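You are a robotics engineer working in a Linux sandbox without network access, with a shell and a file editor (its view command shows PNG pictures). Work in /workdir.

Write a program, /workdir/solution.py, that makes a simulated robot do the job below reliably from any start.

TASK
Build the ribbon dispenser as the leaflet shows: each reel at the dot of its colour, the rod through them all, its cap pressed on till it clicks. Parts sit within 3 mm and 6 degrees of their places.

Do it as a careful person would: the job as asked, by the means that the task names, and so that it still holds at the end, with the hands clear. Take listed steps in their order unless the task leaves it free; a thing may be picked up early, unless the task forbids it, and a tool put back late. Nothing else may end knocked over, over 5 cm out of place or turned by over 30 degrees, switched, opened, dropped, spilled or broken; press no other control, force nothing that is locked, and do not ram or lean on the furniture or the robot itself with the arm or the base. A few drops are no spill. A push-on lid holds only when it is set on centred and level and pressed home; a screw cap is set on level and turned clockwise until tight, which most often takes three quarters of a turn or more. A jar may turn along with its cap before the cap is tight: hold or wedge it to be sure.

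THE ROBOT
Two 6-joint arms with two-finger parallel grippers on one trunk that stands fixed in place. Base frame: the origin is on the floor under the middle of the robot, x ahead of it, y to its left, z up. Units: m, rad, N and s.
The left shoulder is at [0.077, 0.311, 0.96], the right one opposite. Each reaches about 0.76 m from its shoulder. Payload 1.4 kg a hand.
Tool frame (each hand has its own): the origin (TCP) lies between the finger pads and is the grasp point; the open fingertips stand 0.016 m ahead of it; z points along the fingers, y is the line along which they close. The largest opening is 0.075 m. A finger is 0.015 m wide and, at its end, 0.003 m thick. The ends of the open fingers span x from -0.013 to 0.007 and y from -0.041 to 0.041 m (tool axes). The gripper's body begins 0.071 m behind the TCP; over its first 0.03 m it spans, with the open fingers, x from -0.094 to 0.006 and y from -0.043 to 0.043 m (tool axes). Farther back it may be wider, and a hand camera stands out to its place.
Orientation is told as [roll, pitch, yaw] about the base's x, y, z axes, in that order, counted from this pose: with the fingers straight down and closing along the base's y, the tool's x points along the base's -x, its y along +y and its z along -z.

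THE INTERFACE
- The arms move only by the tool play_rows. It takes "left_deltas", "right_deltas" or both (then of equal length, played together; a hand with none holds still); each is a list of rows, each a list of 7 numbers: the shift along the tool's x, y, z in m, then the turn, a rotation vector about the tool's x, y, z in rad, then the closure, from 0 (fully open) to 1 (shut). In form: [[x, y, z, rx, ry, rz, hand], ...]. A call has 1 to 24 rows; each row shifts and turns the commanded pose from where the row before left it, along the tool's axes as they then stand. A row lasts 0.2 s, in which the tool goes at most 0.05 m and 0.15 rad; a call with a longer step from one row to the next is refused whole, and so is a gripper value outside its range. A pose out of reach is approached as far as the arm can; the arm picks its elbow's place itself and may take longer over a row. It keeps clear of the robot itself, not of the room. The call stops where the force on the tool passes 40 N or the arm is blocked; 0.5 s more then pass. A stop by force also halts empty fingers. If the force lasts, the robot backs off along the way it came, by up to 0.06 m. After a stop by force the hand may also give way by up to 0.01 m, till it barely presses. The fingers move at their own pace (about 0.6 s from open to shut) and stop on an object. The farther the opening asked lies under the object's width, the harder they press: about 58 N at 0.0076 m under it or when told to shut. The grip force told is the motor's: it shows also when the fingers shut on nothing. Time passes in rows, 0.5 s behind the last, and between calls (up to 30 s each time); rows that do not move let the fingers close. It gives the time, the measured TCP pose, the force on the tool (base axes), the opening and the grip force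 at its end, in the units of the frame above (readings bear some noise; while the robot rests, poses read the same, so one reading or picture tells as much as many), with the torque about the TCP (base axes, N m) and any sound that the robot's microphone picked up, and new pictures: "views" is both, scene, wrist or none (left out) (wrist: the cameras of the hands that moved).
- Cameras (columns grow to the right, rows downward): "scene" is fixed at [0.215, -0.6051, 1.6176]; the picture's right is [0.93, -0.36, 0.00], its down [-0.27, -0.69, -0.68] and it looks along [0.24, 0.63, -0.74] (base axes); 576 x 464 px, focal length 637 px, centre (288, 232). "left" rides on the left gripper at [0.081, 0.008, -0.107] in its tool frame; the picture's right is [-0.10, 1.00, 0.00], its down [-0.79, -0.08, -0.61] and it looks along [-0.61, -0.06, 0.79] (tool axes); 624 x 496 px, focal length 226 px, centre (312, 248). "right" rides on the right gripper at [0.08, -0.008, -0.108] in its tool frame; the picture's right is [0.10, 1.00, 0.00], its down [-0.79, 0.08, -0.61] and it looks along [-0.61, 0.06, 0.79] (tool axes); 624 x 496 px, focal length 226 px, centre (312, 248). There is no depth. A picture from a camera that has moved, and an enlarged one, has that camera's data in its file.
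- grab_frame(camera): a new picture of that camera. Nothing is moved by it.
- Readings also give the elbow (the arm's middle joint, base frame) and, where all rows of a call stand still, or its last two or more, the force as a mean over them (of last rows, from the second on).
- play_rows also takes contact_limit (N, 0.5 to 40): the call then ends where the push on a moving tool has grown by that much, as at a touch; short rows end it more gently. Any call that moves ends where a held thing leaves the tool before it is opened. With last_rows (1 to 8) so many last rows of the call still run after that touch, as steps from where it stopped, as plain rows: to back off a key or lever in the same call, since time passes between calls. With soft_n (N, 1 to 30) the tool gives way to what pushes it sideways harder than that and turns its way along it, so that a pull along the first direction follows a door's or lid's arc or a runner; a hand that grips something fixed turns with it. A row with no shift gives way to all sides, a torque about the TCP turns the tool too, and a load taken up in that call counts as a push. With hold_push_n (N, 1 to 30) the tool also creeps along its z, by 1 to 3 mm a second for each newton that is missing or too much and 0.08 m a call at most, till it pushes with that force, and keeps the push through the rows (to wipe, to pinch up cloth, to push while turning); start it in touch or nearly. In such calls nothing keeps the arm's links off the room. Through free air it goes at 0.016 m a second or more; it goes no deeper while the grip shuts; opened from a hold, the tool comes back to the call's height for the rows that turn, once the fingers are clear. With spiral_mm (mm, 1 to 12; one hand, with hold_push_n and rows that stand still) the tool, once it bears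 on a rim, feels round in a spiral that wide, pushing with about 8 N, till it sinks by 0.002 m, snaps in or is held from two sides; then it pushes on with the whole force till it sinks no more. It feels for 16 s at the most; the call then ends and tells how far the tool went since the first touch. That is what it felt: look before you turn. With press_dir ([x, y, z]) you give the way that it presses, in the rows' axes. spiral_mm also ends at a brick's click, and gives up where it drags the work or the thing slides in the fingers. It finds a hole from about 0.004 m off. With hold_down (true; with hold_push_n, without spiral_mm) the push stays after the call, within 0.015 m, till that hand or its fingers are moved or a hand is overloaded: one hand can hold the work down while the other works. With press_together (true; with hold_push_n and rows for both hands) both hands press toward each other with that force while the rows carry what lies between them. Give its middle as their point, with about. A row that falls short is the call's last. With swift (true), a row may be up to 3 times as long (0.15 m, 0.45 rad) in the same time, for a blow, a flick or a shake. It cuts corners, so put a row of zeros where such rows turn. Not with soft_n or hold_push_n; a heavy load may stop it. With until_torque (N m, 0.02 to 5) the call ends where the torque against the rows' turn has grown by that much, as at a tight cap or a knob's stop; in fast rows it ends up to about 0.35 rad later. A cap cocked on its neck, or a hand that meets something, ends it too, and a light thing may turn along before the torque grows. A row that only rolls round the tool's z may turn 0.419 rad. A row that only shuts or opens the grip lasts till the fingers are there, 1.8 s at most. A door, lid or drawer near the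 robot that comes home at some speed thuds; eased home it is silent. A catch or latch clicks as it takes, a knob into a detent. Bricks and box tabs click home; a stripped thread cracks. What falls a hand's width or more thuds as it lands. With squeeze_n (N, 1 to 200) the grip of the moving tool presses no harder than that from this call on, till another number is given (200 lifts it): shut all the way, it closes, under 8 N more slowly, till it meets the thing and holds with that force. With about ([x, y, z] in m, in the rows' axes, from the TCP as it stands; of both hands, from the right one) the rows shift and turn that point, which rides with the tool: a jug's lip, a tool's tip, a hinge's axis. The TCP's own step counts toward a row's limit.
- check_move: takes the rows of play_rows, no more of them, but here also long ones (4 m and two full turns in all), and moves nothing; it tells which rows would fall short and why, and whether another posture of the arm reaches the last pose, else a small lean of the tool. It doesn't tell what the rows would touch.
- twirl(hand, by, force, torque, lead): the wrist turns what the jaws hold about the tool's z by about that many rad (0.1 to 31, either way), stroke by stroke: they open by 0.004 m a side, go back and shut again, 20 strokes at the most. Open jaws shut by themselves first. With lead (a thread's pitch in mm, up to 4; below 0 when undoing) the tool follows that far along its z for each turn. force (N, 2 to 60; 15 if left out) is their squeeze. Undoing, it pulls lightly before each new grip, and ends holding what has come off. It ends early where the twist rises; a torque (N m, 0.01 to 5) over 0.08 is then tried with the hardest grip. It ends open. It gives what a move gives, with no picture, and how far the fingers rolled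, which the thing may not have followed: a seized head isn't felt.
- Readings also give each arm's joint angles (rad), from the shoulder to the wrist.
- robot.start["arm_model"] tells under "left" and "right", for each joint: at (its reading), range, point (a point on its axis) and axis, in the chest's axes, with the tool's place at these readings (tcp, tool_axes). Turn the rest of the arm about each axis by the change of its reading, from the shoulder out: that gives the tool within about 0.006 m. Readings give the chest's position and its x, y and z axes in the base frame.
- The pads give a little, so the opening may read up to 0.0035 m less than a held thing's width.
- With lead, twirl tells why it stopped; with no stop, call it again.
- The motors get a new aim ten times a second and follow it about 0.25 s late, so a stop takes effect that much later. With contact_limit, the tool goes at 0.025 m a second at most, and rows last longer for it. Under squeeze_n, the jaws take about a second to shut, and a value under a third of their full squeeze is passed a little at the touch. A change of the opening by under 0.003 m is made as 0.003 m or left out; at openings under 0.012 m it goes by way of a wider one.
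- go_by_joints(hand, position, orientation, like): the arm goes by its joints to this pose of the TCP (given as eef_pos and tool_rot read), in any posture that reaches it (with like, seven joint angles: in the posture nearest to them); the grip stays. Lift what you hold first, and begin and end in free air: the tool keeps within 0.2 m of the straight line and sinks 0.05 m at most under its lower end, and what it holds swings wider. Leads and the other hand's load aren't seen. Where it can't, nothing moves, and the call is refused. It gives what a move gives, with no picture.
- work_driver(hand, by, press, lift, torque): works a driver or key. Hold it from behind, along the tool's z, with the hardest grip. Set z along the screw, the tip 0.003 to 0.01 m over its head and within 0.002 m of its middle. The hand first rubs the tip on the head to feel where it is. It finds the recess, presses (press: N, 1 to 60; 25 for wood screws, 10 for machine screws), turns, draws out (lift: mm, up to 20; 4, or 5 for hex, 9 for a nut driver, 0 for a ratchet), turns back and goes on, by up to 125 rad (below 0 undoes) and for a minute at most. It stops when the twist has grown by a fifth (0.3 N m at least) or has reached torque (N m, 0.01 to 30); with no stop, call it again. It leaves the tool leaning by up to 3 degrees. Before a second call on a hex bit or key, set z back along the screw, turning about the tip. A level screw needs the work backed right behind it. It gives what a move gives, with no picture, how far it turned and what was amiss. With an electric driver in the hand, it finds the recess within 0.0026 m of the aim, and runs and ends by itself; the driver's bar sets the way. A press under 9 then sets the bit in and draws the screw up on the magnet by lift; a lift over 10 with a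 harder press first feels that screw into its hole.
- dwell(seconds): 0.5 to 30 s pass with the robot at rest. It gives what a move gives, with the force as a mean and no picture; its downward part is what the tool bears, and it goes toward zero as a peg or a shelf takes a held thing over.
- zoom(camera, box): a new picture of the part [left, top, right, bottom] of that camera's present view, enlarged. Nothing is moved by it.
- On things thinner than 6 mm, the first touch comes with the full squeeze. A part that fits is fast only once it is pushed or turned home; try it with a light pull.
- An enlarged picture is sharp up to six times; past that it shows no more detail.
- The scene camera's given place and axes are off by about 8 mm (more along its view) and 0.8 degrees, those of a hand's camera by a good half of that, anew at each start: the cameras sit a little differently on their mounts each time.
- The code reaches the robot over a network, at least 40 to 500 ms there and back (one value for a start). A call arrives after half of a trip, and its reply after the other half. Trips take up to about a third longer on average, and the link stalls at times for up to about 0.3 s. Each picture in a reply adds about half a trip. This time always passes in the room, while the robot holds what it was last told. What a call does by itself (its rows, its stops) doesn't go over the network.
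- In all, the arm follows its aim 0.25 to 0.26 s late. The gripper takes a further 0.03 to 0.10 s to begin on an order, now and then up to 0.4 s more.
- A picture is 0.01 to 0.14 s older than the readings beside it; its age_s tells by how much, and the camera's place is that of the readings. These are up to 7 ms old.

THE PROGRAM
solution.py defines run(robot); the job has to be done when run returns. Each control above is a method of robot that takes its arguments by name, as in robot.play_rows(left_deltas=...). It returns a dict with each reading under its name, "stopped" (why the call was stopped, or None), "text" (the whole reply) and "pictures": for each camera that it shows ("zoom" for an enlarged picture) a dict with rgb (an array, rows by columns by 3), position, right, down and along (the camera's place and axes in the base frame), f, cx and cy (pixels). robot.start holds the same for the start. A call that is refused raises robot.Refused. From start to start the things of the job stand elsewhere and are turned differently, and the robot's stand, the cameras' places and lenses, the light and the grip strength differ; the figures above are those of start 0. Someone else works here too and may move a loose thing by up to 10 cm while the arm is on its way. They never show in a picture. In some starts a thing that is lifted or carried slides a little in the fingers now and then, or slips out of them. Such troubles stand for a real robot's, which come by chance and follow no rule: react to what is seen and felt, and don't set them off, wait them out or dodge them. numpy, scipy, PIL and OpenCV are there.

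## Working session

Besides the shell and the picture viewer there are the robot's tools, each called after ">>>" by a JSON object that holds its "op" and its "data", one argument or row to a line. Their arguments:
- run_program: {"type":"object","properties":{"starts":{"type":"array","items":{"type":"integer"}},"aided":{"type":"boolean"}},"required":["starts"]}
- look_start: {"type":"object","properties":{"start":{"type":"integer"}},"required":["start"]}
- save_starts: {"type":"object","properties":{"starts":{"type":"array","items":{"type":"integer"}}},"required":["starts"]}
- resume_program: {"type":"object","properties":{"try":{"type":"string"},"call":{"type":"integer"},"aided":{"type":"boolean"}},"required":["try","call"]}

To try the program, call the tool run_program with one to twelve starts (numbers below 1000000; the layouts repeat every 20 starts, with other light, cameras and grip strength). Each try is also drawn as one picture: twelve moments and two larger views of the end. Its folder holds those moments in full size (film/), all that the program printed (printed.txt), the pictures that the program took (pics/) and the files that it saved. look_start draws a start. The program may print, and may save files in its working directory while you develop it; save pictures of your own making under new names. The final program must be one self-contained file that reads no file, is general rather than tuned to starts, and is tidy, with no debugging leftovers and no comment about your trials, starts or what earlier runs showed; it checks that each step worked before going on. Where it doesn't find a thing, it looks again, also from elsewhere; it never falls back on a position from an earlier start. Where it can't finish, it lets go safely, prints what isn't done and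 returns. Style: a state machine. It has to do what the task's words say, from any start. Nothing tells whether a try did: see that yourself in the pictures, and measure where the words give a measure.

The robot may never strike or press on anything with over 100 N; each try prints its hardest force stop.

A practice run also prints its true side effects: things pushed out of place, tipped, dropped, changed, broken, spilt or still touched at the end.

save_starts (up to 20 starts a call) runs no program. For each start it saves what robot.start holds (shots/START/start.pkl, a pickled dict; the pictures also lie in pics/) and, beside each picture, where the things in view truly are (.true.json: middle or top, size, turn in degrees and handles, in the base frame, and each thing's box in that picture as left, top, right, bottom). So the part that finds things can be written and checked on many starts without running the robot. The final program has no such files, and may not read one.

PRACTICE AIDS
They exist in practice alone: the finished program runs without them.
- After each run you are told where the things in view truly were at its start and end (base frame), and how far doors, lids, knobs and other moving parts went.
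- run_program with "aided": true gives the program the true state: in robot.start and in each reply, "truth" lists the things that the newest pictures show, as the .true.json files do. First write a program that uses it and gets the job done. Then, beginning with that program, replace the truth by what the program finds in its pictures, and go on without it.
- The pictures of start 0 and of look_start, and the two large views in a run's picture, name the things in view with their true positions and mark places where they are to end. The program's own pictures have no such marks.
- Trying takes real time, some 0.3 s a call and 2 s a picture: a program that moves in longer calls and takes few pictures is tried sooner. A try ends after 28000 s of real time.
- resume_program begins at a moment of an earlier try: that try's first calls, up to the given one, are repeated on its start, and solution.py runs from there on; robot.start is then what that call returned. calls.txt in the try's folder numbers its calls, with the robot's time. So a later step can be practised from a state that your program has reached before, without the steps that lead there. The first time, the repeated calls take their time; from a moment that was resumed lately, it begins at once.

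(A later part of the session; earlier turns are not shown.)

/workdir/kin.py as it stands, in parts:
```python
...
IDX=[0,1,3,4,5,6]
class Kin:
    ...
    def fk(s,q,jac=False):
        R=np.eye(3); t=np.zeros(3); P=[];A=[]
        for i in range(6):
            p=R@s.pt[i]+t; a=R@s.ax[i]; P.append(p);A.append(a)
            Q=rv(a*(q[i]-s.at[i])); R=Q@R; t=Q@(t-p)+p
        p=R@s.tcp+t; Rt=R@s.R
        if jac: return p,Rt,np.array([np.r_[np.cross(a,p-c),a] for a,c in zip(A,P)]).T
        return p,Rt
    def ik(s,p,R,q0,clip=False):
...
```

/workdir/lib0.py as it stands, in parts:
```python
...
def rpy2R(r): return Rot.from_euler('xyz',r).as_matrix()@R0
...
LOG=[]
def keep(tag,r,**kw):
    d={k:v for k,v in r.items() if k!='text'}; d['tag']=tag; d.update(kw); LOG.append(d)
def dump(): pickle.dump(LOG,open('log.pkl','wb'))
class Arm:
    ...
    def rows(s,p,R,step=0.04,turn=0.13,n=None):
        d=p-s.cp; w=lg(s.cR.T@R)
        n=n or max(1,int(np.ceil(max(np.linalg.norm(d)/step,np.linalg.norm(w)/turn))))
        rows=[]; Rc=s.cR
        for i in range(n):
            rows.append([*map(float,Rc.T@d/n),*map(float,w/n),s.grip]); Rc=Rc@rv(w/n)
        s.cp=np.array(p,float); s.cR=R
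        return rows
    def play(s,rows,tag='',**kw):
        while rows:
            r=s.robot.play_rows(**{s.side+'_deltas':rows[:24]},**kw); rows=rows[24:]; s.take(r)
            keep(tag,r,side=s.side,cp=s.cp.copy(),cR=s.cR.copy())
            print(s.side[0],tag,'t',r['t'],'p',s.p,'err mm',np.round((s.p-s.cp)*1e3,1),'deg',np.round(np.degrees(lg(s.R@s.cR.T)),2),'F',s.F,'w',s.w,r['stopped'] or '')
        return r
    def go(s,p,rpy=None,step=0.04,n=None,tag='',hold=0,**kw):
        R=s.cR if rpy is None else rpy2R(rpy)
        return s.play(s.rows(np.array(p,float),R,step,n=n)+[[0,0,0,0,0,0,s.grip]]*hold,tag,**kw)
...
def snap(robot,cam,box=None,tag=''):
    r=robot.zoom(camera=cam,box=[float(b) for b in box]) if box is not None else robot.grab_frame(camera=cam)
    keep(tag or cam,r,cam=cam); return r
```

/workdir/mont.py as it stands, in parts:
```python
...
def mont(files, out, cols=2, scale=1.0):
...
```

View /workdir/v/a.png

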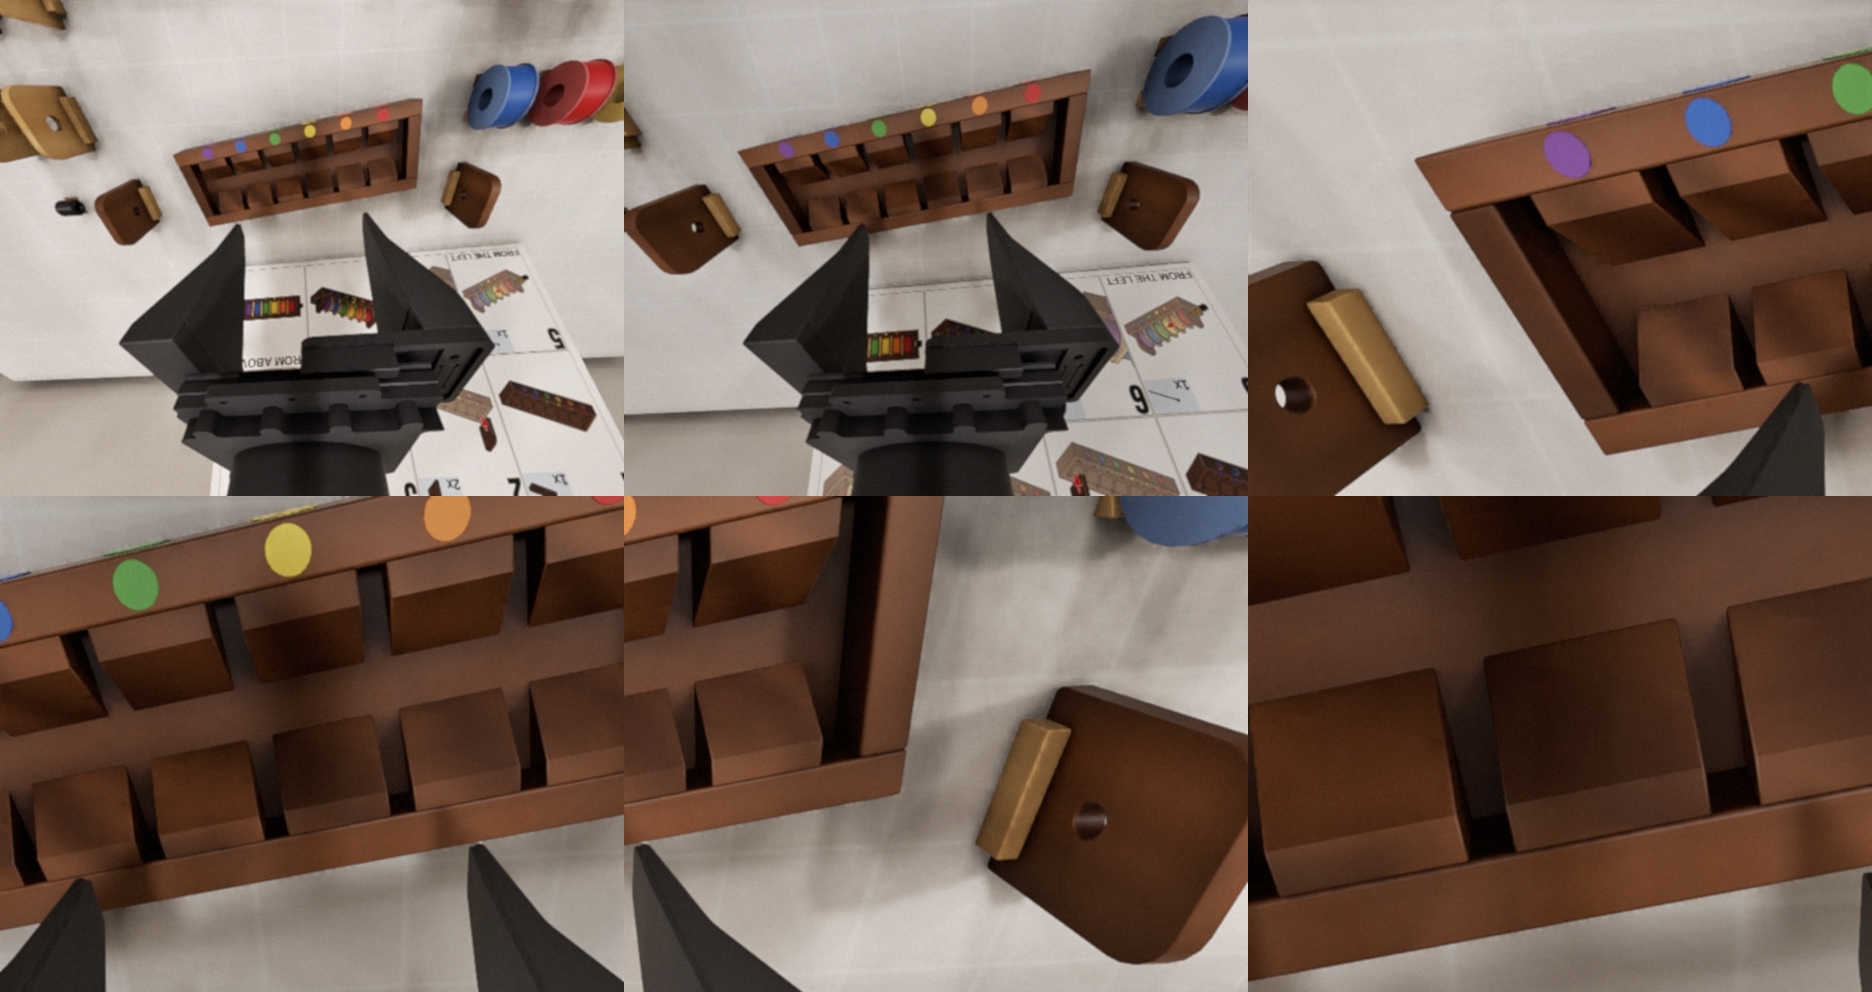

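View /workdir/v/b.png

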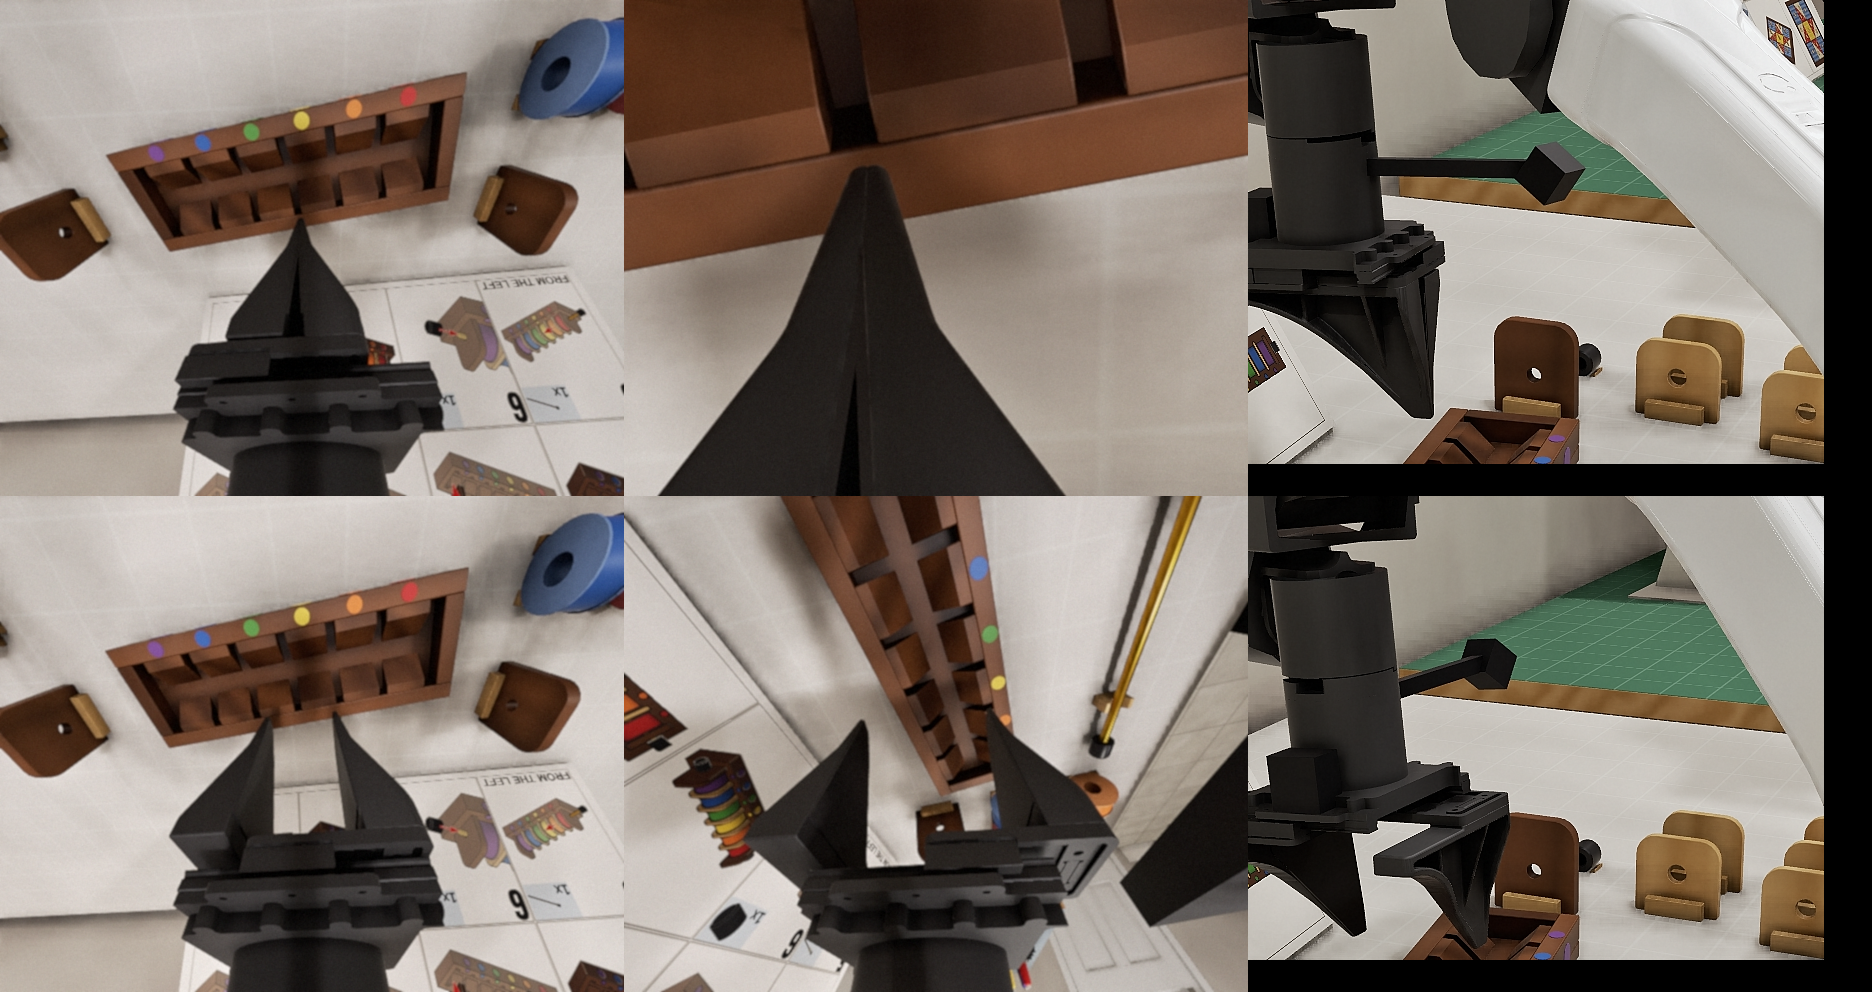

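```bash
cd /workdir; python3 - <<'E'
import pickle
L=pickle.load(open('runs/004_start10/log.pkl','rb'))
print([d['left_joint angles'][4] for d in L if d.get('side')=='left'][:12])
E
cat > e2.py <<'E'
def run(robot):
    import io,contextlib
    L=Arm(robot,'left'); Rr=Arm(robot,'right'); keep('start',robot.start)
    K=Kin(robot.start['arm_model']['left'],np.array([0,0,0.96]))
    r=Rr.go([0.27,-0.45,0.98],[0,0,0])
    L.go([0.38,0.03,0.86],[0,-0.25,0])
    with contextlib.redirect_stdout(io.StringIO()):
        for i in range(3): L.go(L.cp,tag='still')
        qc,_=K.ik(L.cp,L.cR,L.q[IDX])
        def goq(q,tag,n=None,hold=0):
            p,R=K.fk(q); L.play(L.rows(p,R,n=n)+[[0,0,0,0,0,0,L.grip]]*hold,tag); LOG[-1]['qc']=q.copy()
        for j,(st,n) in enumerate([(1.5,16),(3,24),(3,20),(2,16),(2,12),(2,12)]):
            for sg in (1,-1,-1,1):
                for i in range(n//2 ):
                    qc[j]+=sg*st*1e-3*(1 if j else 1); goq(qc,f'j{j}')
                goq(qc,f'j{j}',hold=5)
    dump()
E
cat lib0.py kin.py e2.py > solution.py
```

```text
[1.431, 1.431, 1.431, 1.431, 1.428, 1.422, 1.421, 1.412, 1.403, 1.395, 1.401, 1.412]
```

>>> {"op": "run_program", "data": {
  "starts": [10]
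}}

```text
start 10: the program ran to its end; ended at 237 s after 229 calls; force stops 0; side effects: none; picture: runs/005_start10/film.png
truly, at the start (base frame, m): dispenser cradle middle [0.406, 0.005, 0.755], turned -82.0 degrees; end board middle [0.44, 0.19, 0.773], turned -90.0 degrees; end board middle [0.44, -0.19, 0.773], turned -90.0 degrees; divider middle [0.255, -0.19, 0.767], turned -90.0 degrees; divider middle [0.255, -0.245, 0.767], turned -90.0 degrees; divider middle [0.255, -0.3, 0.767], turned -90.0 degrees; divider middle [0.35, -0.22, 0.767], turned -90.0 degrees; divider middle [0.35, -0.275, 0.767], turned -90.0 degrees; red satin reel middle [0.35, 0.252, 0.765], turned 180.0 degrees; orange satin reel middle [0.255, 0.19, 0.765], turned 180.0 degrees; yellow satin reel middle [0.35, 0.314, 0.765], turned 180.0 degrees; green satin reel middle [0.255, 0.314, 0.765], turned 180.0 degrees; blue satin reel middle [0.35, 0.19, 0.765], turned 180.0 degrees; purple satin reel middle [0.255, 0.252, 0.765], turned 180.0 degrees; reel rod middle [0.255, 0.005, 0.756], turned -90.0 degrees; rod cap middle [0.44, -0.28, 0.749], turned 90.0 degrees
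truly, at the end (base frame, m): dispenser cradle middle [0.406, 0.005, 0.755], turned -82.0 degrees; end board middle [0.44, 0.19, 0.773], turned -90.0 degrees; end board middle [0.44, -0.19, 0.773], turned -90.0 degrees; divider middle [0.255, -0.19, 0.767], turned -90.0 degrees; divider middle [0.255, -0.245, 0.767], turned -90.0 degrees; divider middle [0.255, -0.3, 0.767], turned -90.0 degrees; divider middle [0.35, -0.22, 0.767], turned -90.0 degrees; divider middle [0.35, -0.275, 0.767], turned -90.0 degrees; red satin reel middle [0.35, 0.252, 0.765], turned 180.0 degrees; orange satin reel middle [0.255, 0.19, 0.765], turned 180.0 degrees; yellow satin reel middle [0.35, 0.314, 0.765], turned 180.0 degrees; green satin reel middle [0.255, 0.314, 0.765], turned 180.0 degrees; blue satin reel middle [0.35, 0.19, 0.765], turned 180.0 degrees; purple satin reel middle [0.255, 0.252, 0.765], turned 180.0 degrees; reel rod middle [0.255, 0.005, 0.756], turned -90.0 degrees; rod cap middle [0.44, -0.28, 0.749], turned 90.0 degrees
r  t 2.2 p [ 0.2683 -0.451   0.9795] err mm [-1.7 -1.  -0.5] deg [-0.29  0.23 -0.11] F [-2.4  2.3 -1. ] w 0.075 
l  t 4.0 p [0.3757 0.03   0.8622] err mm [-4.3  0.   2.2] deg [-0.11  0.52  0.2 ] F [-3.7  2.9 -0.2] w 0.075
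```

```bash
cd /workdir; python3 -c "import matplotlib; print(matplotlib.__version__)"; pip list 2>/dev/null | head -40; which gcc g++ cc
```

```text
Traceback (most recent call last):
  File "<string>", line 1, in <module>
    import matplotlib; print(matplotlib.__version__)
    ^^^^^^^^^^^^^^^^^
ModuleNotFoundError: No module named 'matplotlib'
which: no gcc in (/usr/local/sbin:/usr/local/bin:/usr/sbin:/usr/bin:/sbin:/bin)
which: no g++ in (/usr/local/sbin:/usr/local/bin:/usr/sbin:/usr/bin:/sbin:/bin)
which: no cc in (/usr/local/sbin:/usr/local/bin:/usr/sbin:/usr/bin:/sbin:/bin)
```

```bash
cd /workdir; cat > plot.py <<'E'
import cv2, numpy as np
COL=[(200,0,0),(0,0,220),(0,150,0),(160,0,160),(0,140,200),(120,120,0),(0,0,0)]
def plot(series,title='',W=600,H=330,line=True):
    im=np.full((H,W,3),255,np.uint8)
    series=[(np.arange(len(s)),np.asarray(s)) if not isinstance(s,tuple) else (np.asarray(s[0]),np.asarray(s[1])) for s in series]
    X=np.concatenate([s[0] for s in series]);Y=np.concatenate([s[1] for s in series])
    x0,x1,y0,y1=X.min(),X.max()+1e-9,Y.min(),Y.max()+1e-9
    f=lambda x,y:(int(50+(x-x0)/(x1-x0)*(W-60)),int(H-25-(y-y0)/(y1-y0)*(H-50)))
    def ticks(a,b):
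        st=10**np.floor(np.log10((b-a)/3)); st*= 5 if (b-a)/st>20 else 2 if (b-a)/st>9 else 1
        return np.arange(np.ceil(a/st),np.floor(b/st)+1)*st
    for y in ticks(y0,y1): cv2.line(im,f(x0,y),f(x1,y),(220,220,220)); cv2.putText(im,f'{y:.4g}',(2,f(x0,y)[1]+4),0,0.4,(0,0,0))
    for x in ticks(x0,x1): cv2.line(im,f(x,y0),f(x,y1),(220,220,220)); cv2.putText(im,f'{x:.4g}',(f(x,y0)[0]-10,H-8),0,0.4,(0,0,0))
    for k,(x,y) in enumerate(series):
        P=[f(a,b) for a,b in zip(x,y)]
        if line: cv2.polylines(im,[np.array(P)],False,COL[k%7],1,cv2.LINE_AA)
        for p in P: cv2.circle(im,p,2,COL[k%7],-1)
    cv2.putText(im,title,(60,15),0,0.5,(0,0,0))
    return im
E
cat > t2.py <<'E'
import pickle,sys; from kin import *; from lib0 import rpy2R; from plot import plot; from mont import mont
np.set_printoptions(precision=1,suppress=True,linewidth=200)
L=pickle.load(open(sys.argv[1]+'/log.pkl','rb')); K=Kin(L[0]['arm_model']['left'],np.array([0,0,0.96]))
D=[d for d in L if 'qc' in d]
Q=np.array([K.ik(np.array(d['left_eef_pos']),rpy2R(d['left_tool_rot']),d['qc'])[0] for d in D]); QC=np.array([d['qc'] for d in D]); QR=np.array([np.array(d['left_joint angles'])[IDX] for d in D])
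print(QC[0]*1e3)
mont([plot([(QC[:,j]-QC[0,j])*1e3,(Q[:,j]-QC[0,j])*1e3,(QR[:,j]-QC[0,j])*1e3],f'j{j}',900,330) for j in range(6)],'v/a.png',2)
E
python3 t2.py runs/005_start10
```

```text
[ 700.   581.8 1535.   831.6 1730.5  683.1]
```

View /workdir/v/a.png

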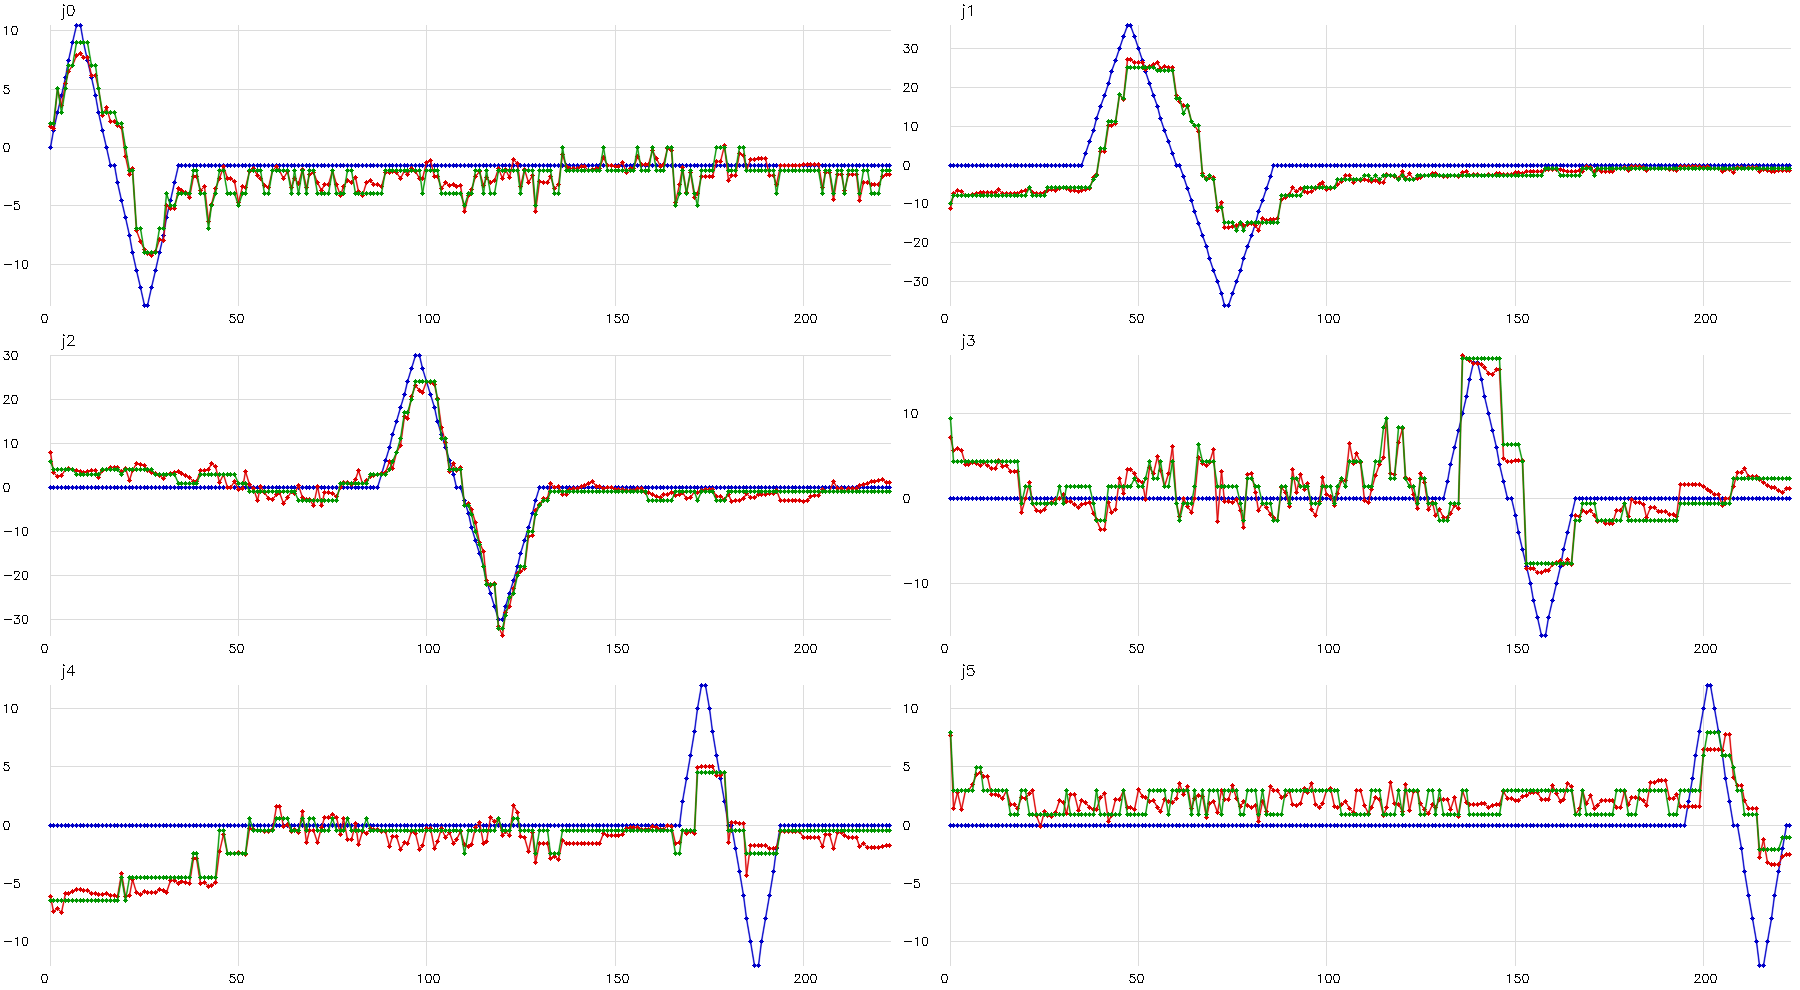

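```bash
cd /workdir
cat > t3.py <<'E'
import pickle,sys; from kin import *; from lib0 import rpy2R
np.set_printoptions(precision=3,suppress=True,linewidth=200)
st=pickle.load(open('shots/10/start.pkl','rb'))
L=pickle.load(open('runs/005_start10/log.pkl','rb'))
K={s:Kin(L[0]['arm_model'][s],np.array([0,0,0.96])) for s in('left','right')}
k=K['left']; print(k.fk(np.array([0,0,np.pi/2,np.pi/2,np.pi/2,0]),True))
q0=np.array([0,0.5,1.5,0.9,1.57,0])
def ok(side,p,pitch,yaw=0,roll=0):
    q,e=K[side].ik(np.array(p),rpy2R([roll,-np.radians(pitch),yaw]),q0)
    r=K[side].rng
    return e<1e-5 and q[2]>0.65 and (q>r[:,0]+0.13).all() and (q<r[:,1]-0.13).all(),q
print('min pitch (left arm), z=0.80 / 0.88')
ys=[-0.15,-0.1,-0.05,0,0.05,0.1,0.2,0.3,0.4]
print('     ',ys)
for x in (0.255,0.3,0.35,0.4,0.45,0.5,0.55,0.6,0.64):
    print(x,[tuple(next((t for t in range(0,80,5) if ok('left',[x,y,z],t)[0]),-1) for z in(0.8,0.88)) for y in ys])
for x in (0.255,0.35):
    for y in (0.19,0.3): print(x,y,[ok('left',[x,y,z],t) for z in(0.76,0.9) for t in (0,20)])
E
python3 t3.py
```

```text
(array([0.281, 0.3  , 1.044]), array([[-1.,  0., -0.],
       [ 0.,  1.,  0.],
       [ 0.,  0., -1.]]), array([[-0.   ,  0.084, -0.18 , -0.24 ,  0.   ,  0.   ],
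       [-0.221, -0.   ,  0.   ,  0.   ,  0.166, -0.044],
       [-0.   , -0.201, -0.201,  0.044, -0.   , -0.   ],
       [ 0.   ,  0.   ,  0.   ,  0.   ,  1.   ,  0.   ],
       [ 0.   ,  1.   ,  1.   ,  1.   , -0.   , -0.   ],
       [-1.   ,  0.   ,  0.   , -0.   , -0.   ,  1.   ]]))
min pitch (left arm), z=0.80 / 0.88
      [-0.15, -0.1, -0.05, 0, 0.05, 0.1, 0.2, 0.3, 0.4]
0.255 [(0, 10), (0, 0), (0, 0), (0, 0), (0, 0), (0, 0), (0, 0), (0, 0), (0, 0)]
0.3 [(10, 20), (0, 0), (0, 0), (0, 0), (0, 0), (0, 0), (0, 0), (0, 0), (0, 0)]
0.35 [(20, 30), (5, 10), (0, 0), (0, 0), (0, 0), (0, 0), (0, 0), (0, 0), (0, 0)]
0.4 [(30, 40), (15, 25), (5, 10), (0, 0), (0, 0), (0, 0), (0, 0), (0, 0), (0, 0)]
0.45 [(40, 45), (25, 35), (15, 20), (5, 10), (0, 5), (0, 0), (0, 0), (0, 0), (0, 0)]
0.5 [(50, 55), (35, 45), (25, 30), (15, 20), (10, 15), (5, 10), (0, 0), (0, 0), (0, 0)]
0.55 [(65, 65), (50, 55), (35, 40), (30, 35), (20, 25), (15, 20), (10, 15), (5, 10), (10, 15)]
0.6 [(-1, -1), (60, 65), (50, 55), (40, 45), (35, 35), (25, 30), (20, 25), (20, 20), (20, 25)]
0.64 [(-1, -1), (75, 75), (60, 60), (50, 55), (40, 45), (35, 40), (30, 35), (25, 30), (30, 35)]
0.255 0.19 [(np.True_, array([0.431, 0.375, 2.388, 0.379, 1.571, 0.431])), (np.True_, array([ 0.55 ,  0.162,  2.697, -0.019,  1.75 ,  0.523])), (np.True_, array([0.431, 0.019, 2.13 , 0.992, 1.571, 0.431])), (np.True_, array([ 0.55 , -0.281,  2.38 ,  0.742,  1.75 ,  0.523]))]
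0.255 0.3 [(np.True_, array([-0.   ,  0.311,  2.491,  0.339,  1.571, -0.   ])), (np.True_, array([-0.   ,  0.06 ,  2.833, -0.101,  1.571, -0.   ])), (np.True_, array([-0.   , -0.073,  2.219,  0.995,  1.571, -0.   ])), (np.True_, array([-0.   , -0.435,  2.48 ,  0.747,  1.571, -0.   ]))]
0.35 0.19 [(np.True_, array([0.318, 0.609, 1.975, 0.557, 1.571, 0.318])), (np.True_, array([0.381, 0.394, 2.348, 0.074, 1.698, 0.36 ])), (np.True_, array([0.318, 0.343, 1.742, 1.056, 1.571, 0.318])), (np.True_, array([0.381, 0.051, 2.092, 0.673, 1.698, 0.36 ]))]
0.35 0.3 [(np.True_, array([-0.   ,  0.562,  2.062,  0.518,  1.571, -0.   ])), (np.True_, array([-0.   ,  0.336,  2.447,  0.009,  1.571, -0.   ])), (np.True_, array([-0.   ,  0.279,  1.828,  1.035,  1.571, -0.   ])), (np.True_, array([-0.   , -0.034,  2.181,  0.646,  1.571, -0.   ]))]
```

```bash
cd /workdir; cat >> t2.py <<'E'
T=np.array([K.fk(q,True)[2].T@np.r_[d['left_wrist_force'],d['left_wrist_torque']] for q,d in zip(Q,D)])
mont([plot([((QR[:,j]-QC[:,j])*1e3,T[:,j])],f'j{j}',600,330,False) for j in range(6)],'v/a.png',3)
for j in range(6): print(j,np.polyfit(QR[:,j]-QC[:,j],T[:,j],1))
E
python3 t2.py runs/005_start10
cat > e3.py <<'E'
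def run(robot):
    L=Arm(robot,'left'); Rr=Arm(robot,'right'); keep('start',robot.start)
    r=Rr.go([0.27,-0.45,0.98],[0,0,0])
    def look(A,p,rpy,zooms=()):
        A.go([p[0],p[1],max(p[2],A.cp[2],0.85)],rpy); A.go(p,rpy,hold=2)
        r=snap(robot,A.side); LOG[-1]['read']={k:v for k,v in A.r.items() if k!='pictures'}
        c=r['pictures'][A.side]
        for P,h in zooms:
            d=np.array(P)-c['position']; z=d@c['along']; u=c['cx']+c['f']*(d@c['right'])/z; v=c['cy']+c['f']*(d@c['down'])/z
            u=np.clip(u,h,624-h); v=np.clip(v,h*.795,496-h*.795)
            snap(robot,A.side,[u-h,v-h*.795,u+h,v+h*.795])
    L.go([0.35,0.0,0.9],[0,0,0]); L.go([0.40,0.0,0.9],[0,0,0])
    print(robot.check_move(left_deltas=[[-0.012,0,0,0,0,0,0]])['text'])
    print(robot.check_move(left_deltas=[[-0.06,0,0,0,0,0,0]])['text'])
    C=[0.406,0.005,0.76]
    look(L,[0.44,0.06,0.82],[0,-0.1,0.1],[([0.40,0.08,0.76],90),([0.40,0.0,0.76],90)])
    look(L,[0.40,0.06,0.81],[0,-0.5,0.1],[([0.40,0.08,0.76],90),([0.40,0.0,0.76],90)])
    look(L,[0.38,-0.03,0.81],[0,-0.7,0.0],[([0.40,-0.06,0.76],90)])
    look(L,[0.40,0.08,0.82],[-0.2,-0.1,-1.4],[([0.40,0.1,0.76],90),([0.40,0.04,0.76],90)])
    look(L,[0.38,0.10,0.83],[0,-0.6,-1.4],[([0.40,0.1,0.76],90)])
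    rng=np.random.default_rng(0)
    for i in range(14):
        look(L,[rng.uniform(0.34,0.44),rng.uniform(0.0,0.14),rng.uniform(0.83,0.92)],[rng.uniform(-.25,.25),rng.uniform(-.6,-.15),rng.uniform(-1.0,0.5)])
    look(L,[0.42,0.12,0.83],[0,-0.3,0.6],[([0.44,0.19,0.77],70),([0.35,0.19,0.765],70)])
    look(L,[0.30,0.16,0.83],[0,0,-0.6],[([0.255,0.11,0.756],70),([0.255,0.19,0.765],70)])
    L.go([0.3,0.2,0.95],[0,0,0]); L.go([0.27,0.45,0.98],[0,0,0])
    for i in range(14):
        look(Rr,[rng.uniform(0.34,0.44),-rng.uniform(0.0,0.14),rng.uniform(0.83,0.92)],[rng.uniform(-.25,.25),rng.uniform(-.6,-.15),-rng.uniform(-1.0,0.5)])
    look(Rr,[0.44,-0.24,0.85],[0,-0.1,-0.6],[([0.44,-0.28,0.75],52),([0.35,-0.275,0.765],60)])
    look(Rr,[0.30,-0.12,0.83],[0,0,-0.3],[([0.255,-0.11,0.756],52),([0.255,-0.19,0.765],70)])
    Rr.go([0.3,-0.2,0.95],[0,0,0]); Rr.go([0.27,-0.45,0.98],[0,0,0])
    r=snap(robot,'scene'); c=r['pictures']['scene']
    for P in ([0.44,-0.28,0.75],[0.44,-0.19,0.77],[0.35,-0.22,0.77],[0.255,-0.11,0.756],[0.255,0.11,0.756],[0.44,0.19,0.77],[0.35,0.314,0.765],[0.40,0.1,0.76]):
        d=np.array(P)-c['position']; z=d@c['along']; u=c['cx']+c['f']*(d@c['right'])/z; v=c['cy']+c['f']*(d@c['down'])/z
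        snap(robot,'scene',[u-48,v-38,u+48,v+38])
    dump()
E
cat lib0.py kin.py e3.py > solution.py
```

```text
[ 700.   581.8 1535.   831.6 1730.5  683.1]
0 [5.3 0. ]
1 [2.8 0.1]
2 [112.1   0.2]
3 [36.   0.1]
4 [ 3.8 -0. ]
5 [ 3.4 -0. ]
```

>>> {"op": "run_program", "data": {
  "starts": [10]
}}

```text
start 10: the program ran to its end; ended at 154 s after 145 calls; force stops 0; side effects: none; picture: runs/006_start10/film.png
truly, at the start (base frame, m): dispenser cradle middle [0.406, 0.005, 0.755], turned -82.0 degrees; end board middle [0.44, 0.19, 0.773], turned -90.0 degrees; end board middle [0.44, -0.19, 0.773], turned -90.0 degrees; divider middle [0.255, -0.19, 0.767], turned -90.0 degrees; divider middle [0.255, -0.245, 0.767], turned -90.0 degrees; divider middle [0.255, -0.3, 0.767], turned -90.0 degrees; divider middle [0.35, -0.22, 0.767], turned -90.0 degrees; divider middle [0.35, -0.275, 0.767], turned -90.0 degrees; red satin reel middle [0.35, 0.252, 0.765], turned 180.0 degrees; orange satin reel middle [0.255, 0.19, 0.765], turned 180.0 degrees; yellow satin reel middle [0.35, 0.314, 0.765], turned 180.0 degrees; green satin reel middle [0.255, 0.314, 0.765], turned 180.0 degrees; blue satin reel middle [0.35, 0.19, 0.765], turned 180.0 degrees; purple satin reel middle [0.255, 0.252, 0.765], turned 180.0 degrees; reel rod middle [0.255, 0.005, 0.756], turned -90.0 degrees; rod cap middle [0.44, -0.28, 0.749], turned 90.0 degrees
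truly, at the end (base frame, m): dispenser cradle middle [0.406, 0.005, 0.755], turned -82.0 degrees; end board middle [0.44, 0.19, 0.773], turned -90.0 degrees; end board middle [0.44, -0.19, 0.773], turned -90.0 degrees; divider middle [0.255, -0.19, 0.767], turned -90.0 degrees; divider middle [0.255, -0.245, 0.767], turned -90.0 degrees; divider middle [0.255, -0.3, 0.767], turned -90.0 degrees; divider middle [0.35, -0.22, 0.767], turned -90.0 degrees; divider middle [0.35, -0.275, 0.767], turned -90.0 degrees; red satin reel middle [0.35, 0.252, 0.765], turned 180.0 degrees; orange satin reel middle [0.255, 0.19, 0.765], turned 180.0 degrees; yellow satin reel middle [0.35, 0.314, 0.765], turned 180.0 degrees; green satin reel middle [0.255, 0.314, 0.765], turned 180.0 degrees; blue satin reel middle [0.35, 0.19, 0.765], turned 180.0 degrees; purple satin reel middle [0.255, 0.252, 0.765], turned 180.0 degrees; reel rod middle [0.255, 0.005, 0.756], turned -90.0 degrees; rod cap middle [0.44, -0.28, 0.749], turned 90.0 degrees
] F [-3.1 -2.7 -0.1] w 0.075 
r  t 114.2 p [ 0.3743 -0.0594  0.9157] err mm [-0.1  0.8 -1.2] deg [-0.88  0.31  0.39] F [3.8 2.2 1.7] w 0.075 
r  t 115.5 p [ 0.3743 -0.0595  0.9155] err mm [-0.1  0.7 -1.4] deg [-0.95  0.4   0.39] F [2.2 2.4 0.4] w 0.075 
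r  t 117.5 p [ 0.4288 -0.0328  0.9206] err mm [-0.  -1.2  3.7] deg [ 0.87 -0.36  0.12] F [-0.4 -0.4 -1.9] w 0.075 
r  t 119.0 p [ 0.4318 -0.03    0.8505] err mm [3.  1.6 9.3] deg [ 1.03 -0.63  0.16] F [1.7 0.2 1.5] w 0.075 
r  t 120.4 p [ 0.4233 -0.0775  0.8516] err mm [ 2.3  1.  -4.4] deg [-0.3  -0.03  0.14] F [ 3.   3.2 -0.9] w 0.075 
r  t 121.8 p [ 0.4234 -0.0779  0.8514] err mm [ 2.4  0.6 -4.6] deg [-0.41 -0.03  0.06] F [ 2.7  2.  -1. ] w 0.075 
r  t 124.0 p [ 0.4378 -0.0543  0.8833] err mm [ 1.9 -2.6  3.6] deg [ 0.03 -0.75 -0.79] F [-5.4 -3.2 -1.4] w 0.075 
r  t 125.3 p [ 0.438  -0.0544  0.8842] err mm [ 2.1 -2.7  4.5] deg [ 0.03 -0.75 -0.79] F [-3.2 -1.9 -0.4] w 0.075 
r  t 128.0 p [ 0.3797 -0.1236  0.8785] err mm [-1.   3.8 -1.2] deg [0.08 0.87 0.96] F [2.9 2.3 0.5] w 0.075 
r  t 129.5 p [ 0.3819 -0.1234  0.8417] err mm [1.2 4.  7.8] deg [ 0.79 -0.43  0.71] F [0.2 1.3 1.5] w 0.075 
r  t 131.3 p [ 0.3402 -0.0519  0.8518] err mm [-0.8 -0.8  1.8] deg [ 0.55  0.07 -0.01] F [-2.8 -3.5  0.1] w 0.075 
r  t 132.6 p [ 0.3437 -0.0485  0.844 ] err mm [2.7 2.6 6.9] deg [ 0.88 -0.35  0.07] F [0.9 0.  1.6] w 0.075 
r  t 134.4 p [ 0.4311 -0.0152  0.9114] err mm [-3.3  2.6  3.6] deg [ 1.37 -0.07 -0.01] F [-5.7 -5.6 -1.8] w 0.075 
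r  t 135.8 p [ 0.4313 -0.0153  0.9119] err mm [-3.1  2.5  4.1] deg [1.14 0.09 0.15] F [-3.  -3.6 -1.7] w 0.075 
r  t 137.8 p [ 0.3884 -0.1329  0.9059] err mm [-0.5  3.8 -1.9] deg [0.18 0.7  0.66] F [2.6 3.1 0.7] w 0.075 
r  t 139.1 p [ 0.3891 -0.1333  0.9002] err mm [0.2 3.4 0.4] deg [0.45 0.32 0.67] F [1.1 2.3 0.7] w 0.075 
r  t 140.9 p [ 0.4396 -0.2383  0.9023] err mm [-0.4  1.7  2.5] deg [-0.03 -0.75 -0.07] F [-4.4 -0.4 -0.6] w 0.075 
r  t 142.5 p [ 0.4423 -0.2386  0.857 ] err mm [2.3 1.4 7. ] deg [-0.06 -1.   -0.17] F [0.4 0.4 0.7] w 0.075 
r  t 145.1 p [ 0.3003 -0.1208  0.8494] err mm [ 0.3 -0.8 -0.6] deg [-0.7   0.46  0.12] F [ 3.5  2.5 -0.4] w 0.075 
r  t 146.3 p [ 0.304  -0.1184  0.8364] err mm [4.  1.6 6.4] deg [ 0.22 -1.03  0.06] F [0.2 0.  1.6] w 0.075 
r  t 148.8 p [ 0.2976 -0.1993  0.9466] err mm [-2.4  0.7 -3.4] deg [-0.57  0.92 -0.11] F [-0.8  0.8 -2.6] w 0.075 
r  t 151.0 p [ 0.268  -0.4502  0.9796] err mm [-2.  -0.2 -0.4] deg [-0.57  0.4  -0.17] F [-3.4  2.4 -2.5] w 0.075
```

View /workdir/v/a.png

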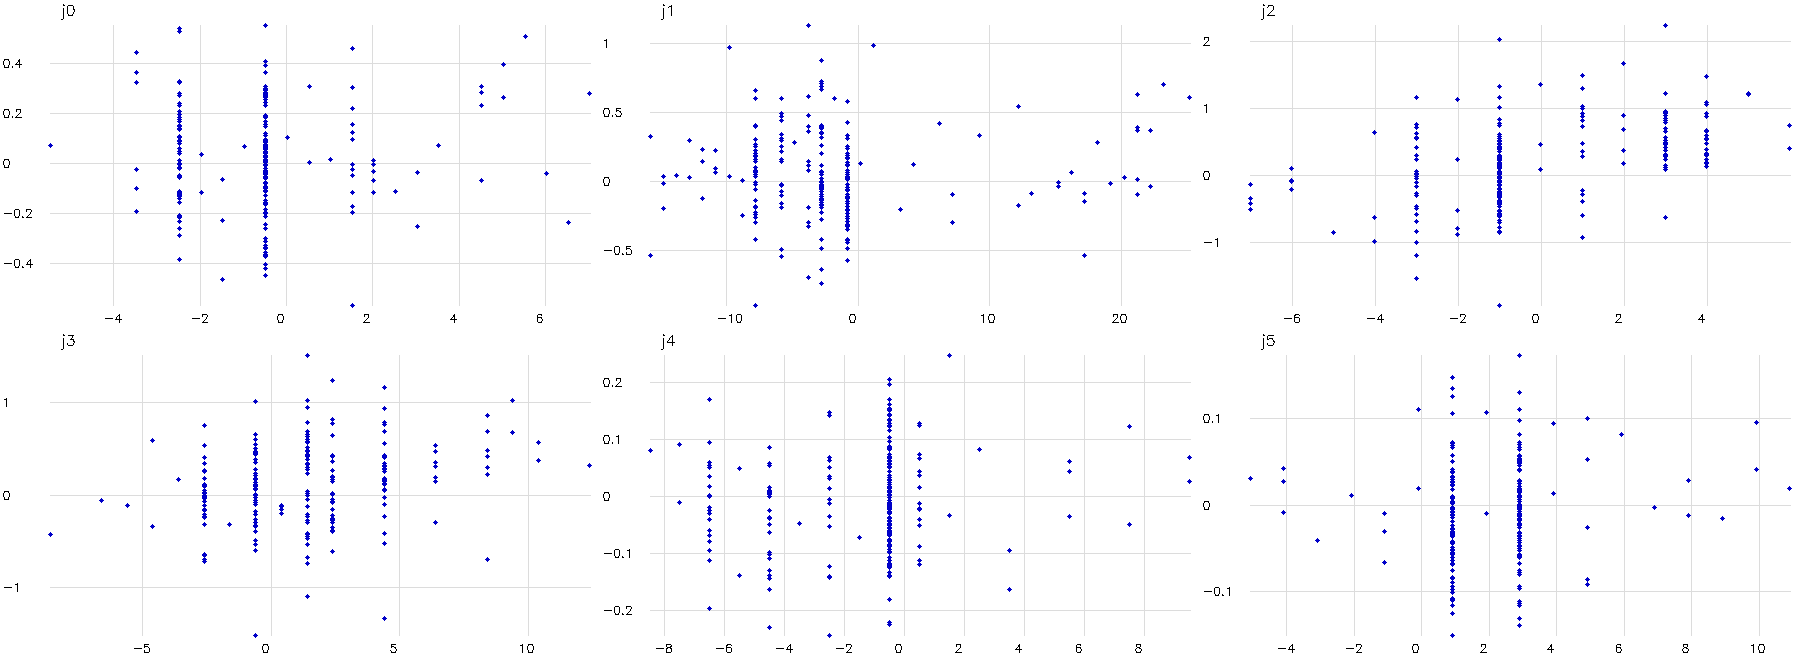

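```bash
cd /workdir; sed -n 2,12p runs/006_start10/printed.txt | cut -c1-400; cat > t4.py <<'E'
import pickle,sys,cv2; from mont import mont
L=pickle.load(open(sys.argv[1]+'/log.pkl','rb'))
Z=[(i,d['pictures']['zoom']['rgb'][...,::-1].copy()) for i,d in enumerate(L) if 'zoom' in d.get('pictures',{})]
for i,z in Z: cv2.putText(z,str(i),(5,20),0,0.7,(0,255,255),2)
print([i for i,z in Z])
mont([z for i,z in Z[:8]],'v/a.png',3); mont([z for i,z in Z[8:16]],'v/b.png',4,0.8); mont([z for i,z in Z[16:]],'v/c.png',4,0.85)
E
python3 t4.py runs/006_start10
```

```text
l  t 3.9 p [0.352  0.0032 0.9028] err mm [2.  3.2 2.8] deg [-0.11 -0.4  -0.11] F [-5.1  5.6 -1.4] w 0.075 
l  t 5.1 p [ 0.4018 -0.004   0.9013] err mm [ 1.8 -4.   1.3] deg [-0.51 -0.97  0.17] F [-7.3  5.  -2.9] w 0.075 
every row is in reach
left hand would fall short: row 1 (row 1: joint 4 at its end (1 is at the shoulder); short by 0.046 m and 0.0 rad; no clear posture reaches the last pose from here; it does with the tool turned by [-0.262, 0.0, 0.0] rad about the base axes)
l  t 6.6 p [0.4378 0.0583 0.8954] err mm [-2.2 -1.7 -4.6] deg [0.43 0.85 0.33] F [ 6.8 -4.2  1.2] w 0.075 
l  t 8.3 p [0.4433 0.0557 0.8306] err mm [ 3.3 -4.3 10.6] deg [-0.71 -0.94  0.09] F [ 0.3 -0.2  1.3] w 0.075 
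l  t 10.8 p [0.3995 0.061  0.8453] err mm [-0.5  1.  -4.7] deg [ 0.47  0.91 -0.16] F [ 3.6 -2.3 -0.3] w 0.075 
l  t 12.1 p [0.4031 0.0573 0.8181] err mm [ 3.1 -2.7  8.1] deg [-0.89 -0.67 -0.13] F [-0.2  0.5  1.5] w 0.075 
l  t 14.4 p [ 0.3783 -0.0279  0.8518] err mm [-1.7  2.1  1.8] deg [-0.09  0.23 -0.36] F [-2.4  4.7  0. ] w 0.075 
l  t 15.7 p [ 0.3812 -0.0335  0.8165] err mm [ 1.2 -3.5  6.5] deg [-0.61 -0.17 -0.4 ] F [-0.5 -0.1  1.2] w 0.075 
l  t 19.6 p [0.3983 0.0795 0.853 ] err mm [-1.7 -0.5  3. ] deg [ 0.12 -0.67  0.07] F [-3.5  0.7 -0.4] w 0.075 
[7, 8, 12, 13, 17, 21, 22, 26, 72, 73, 77, 78, 126, 127, 131, 132, 136, 137, 138, 139, 140, 141, 142, 143]
```

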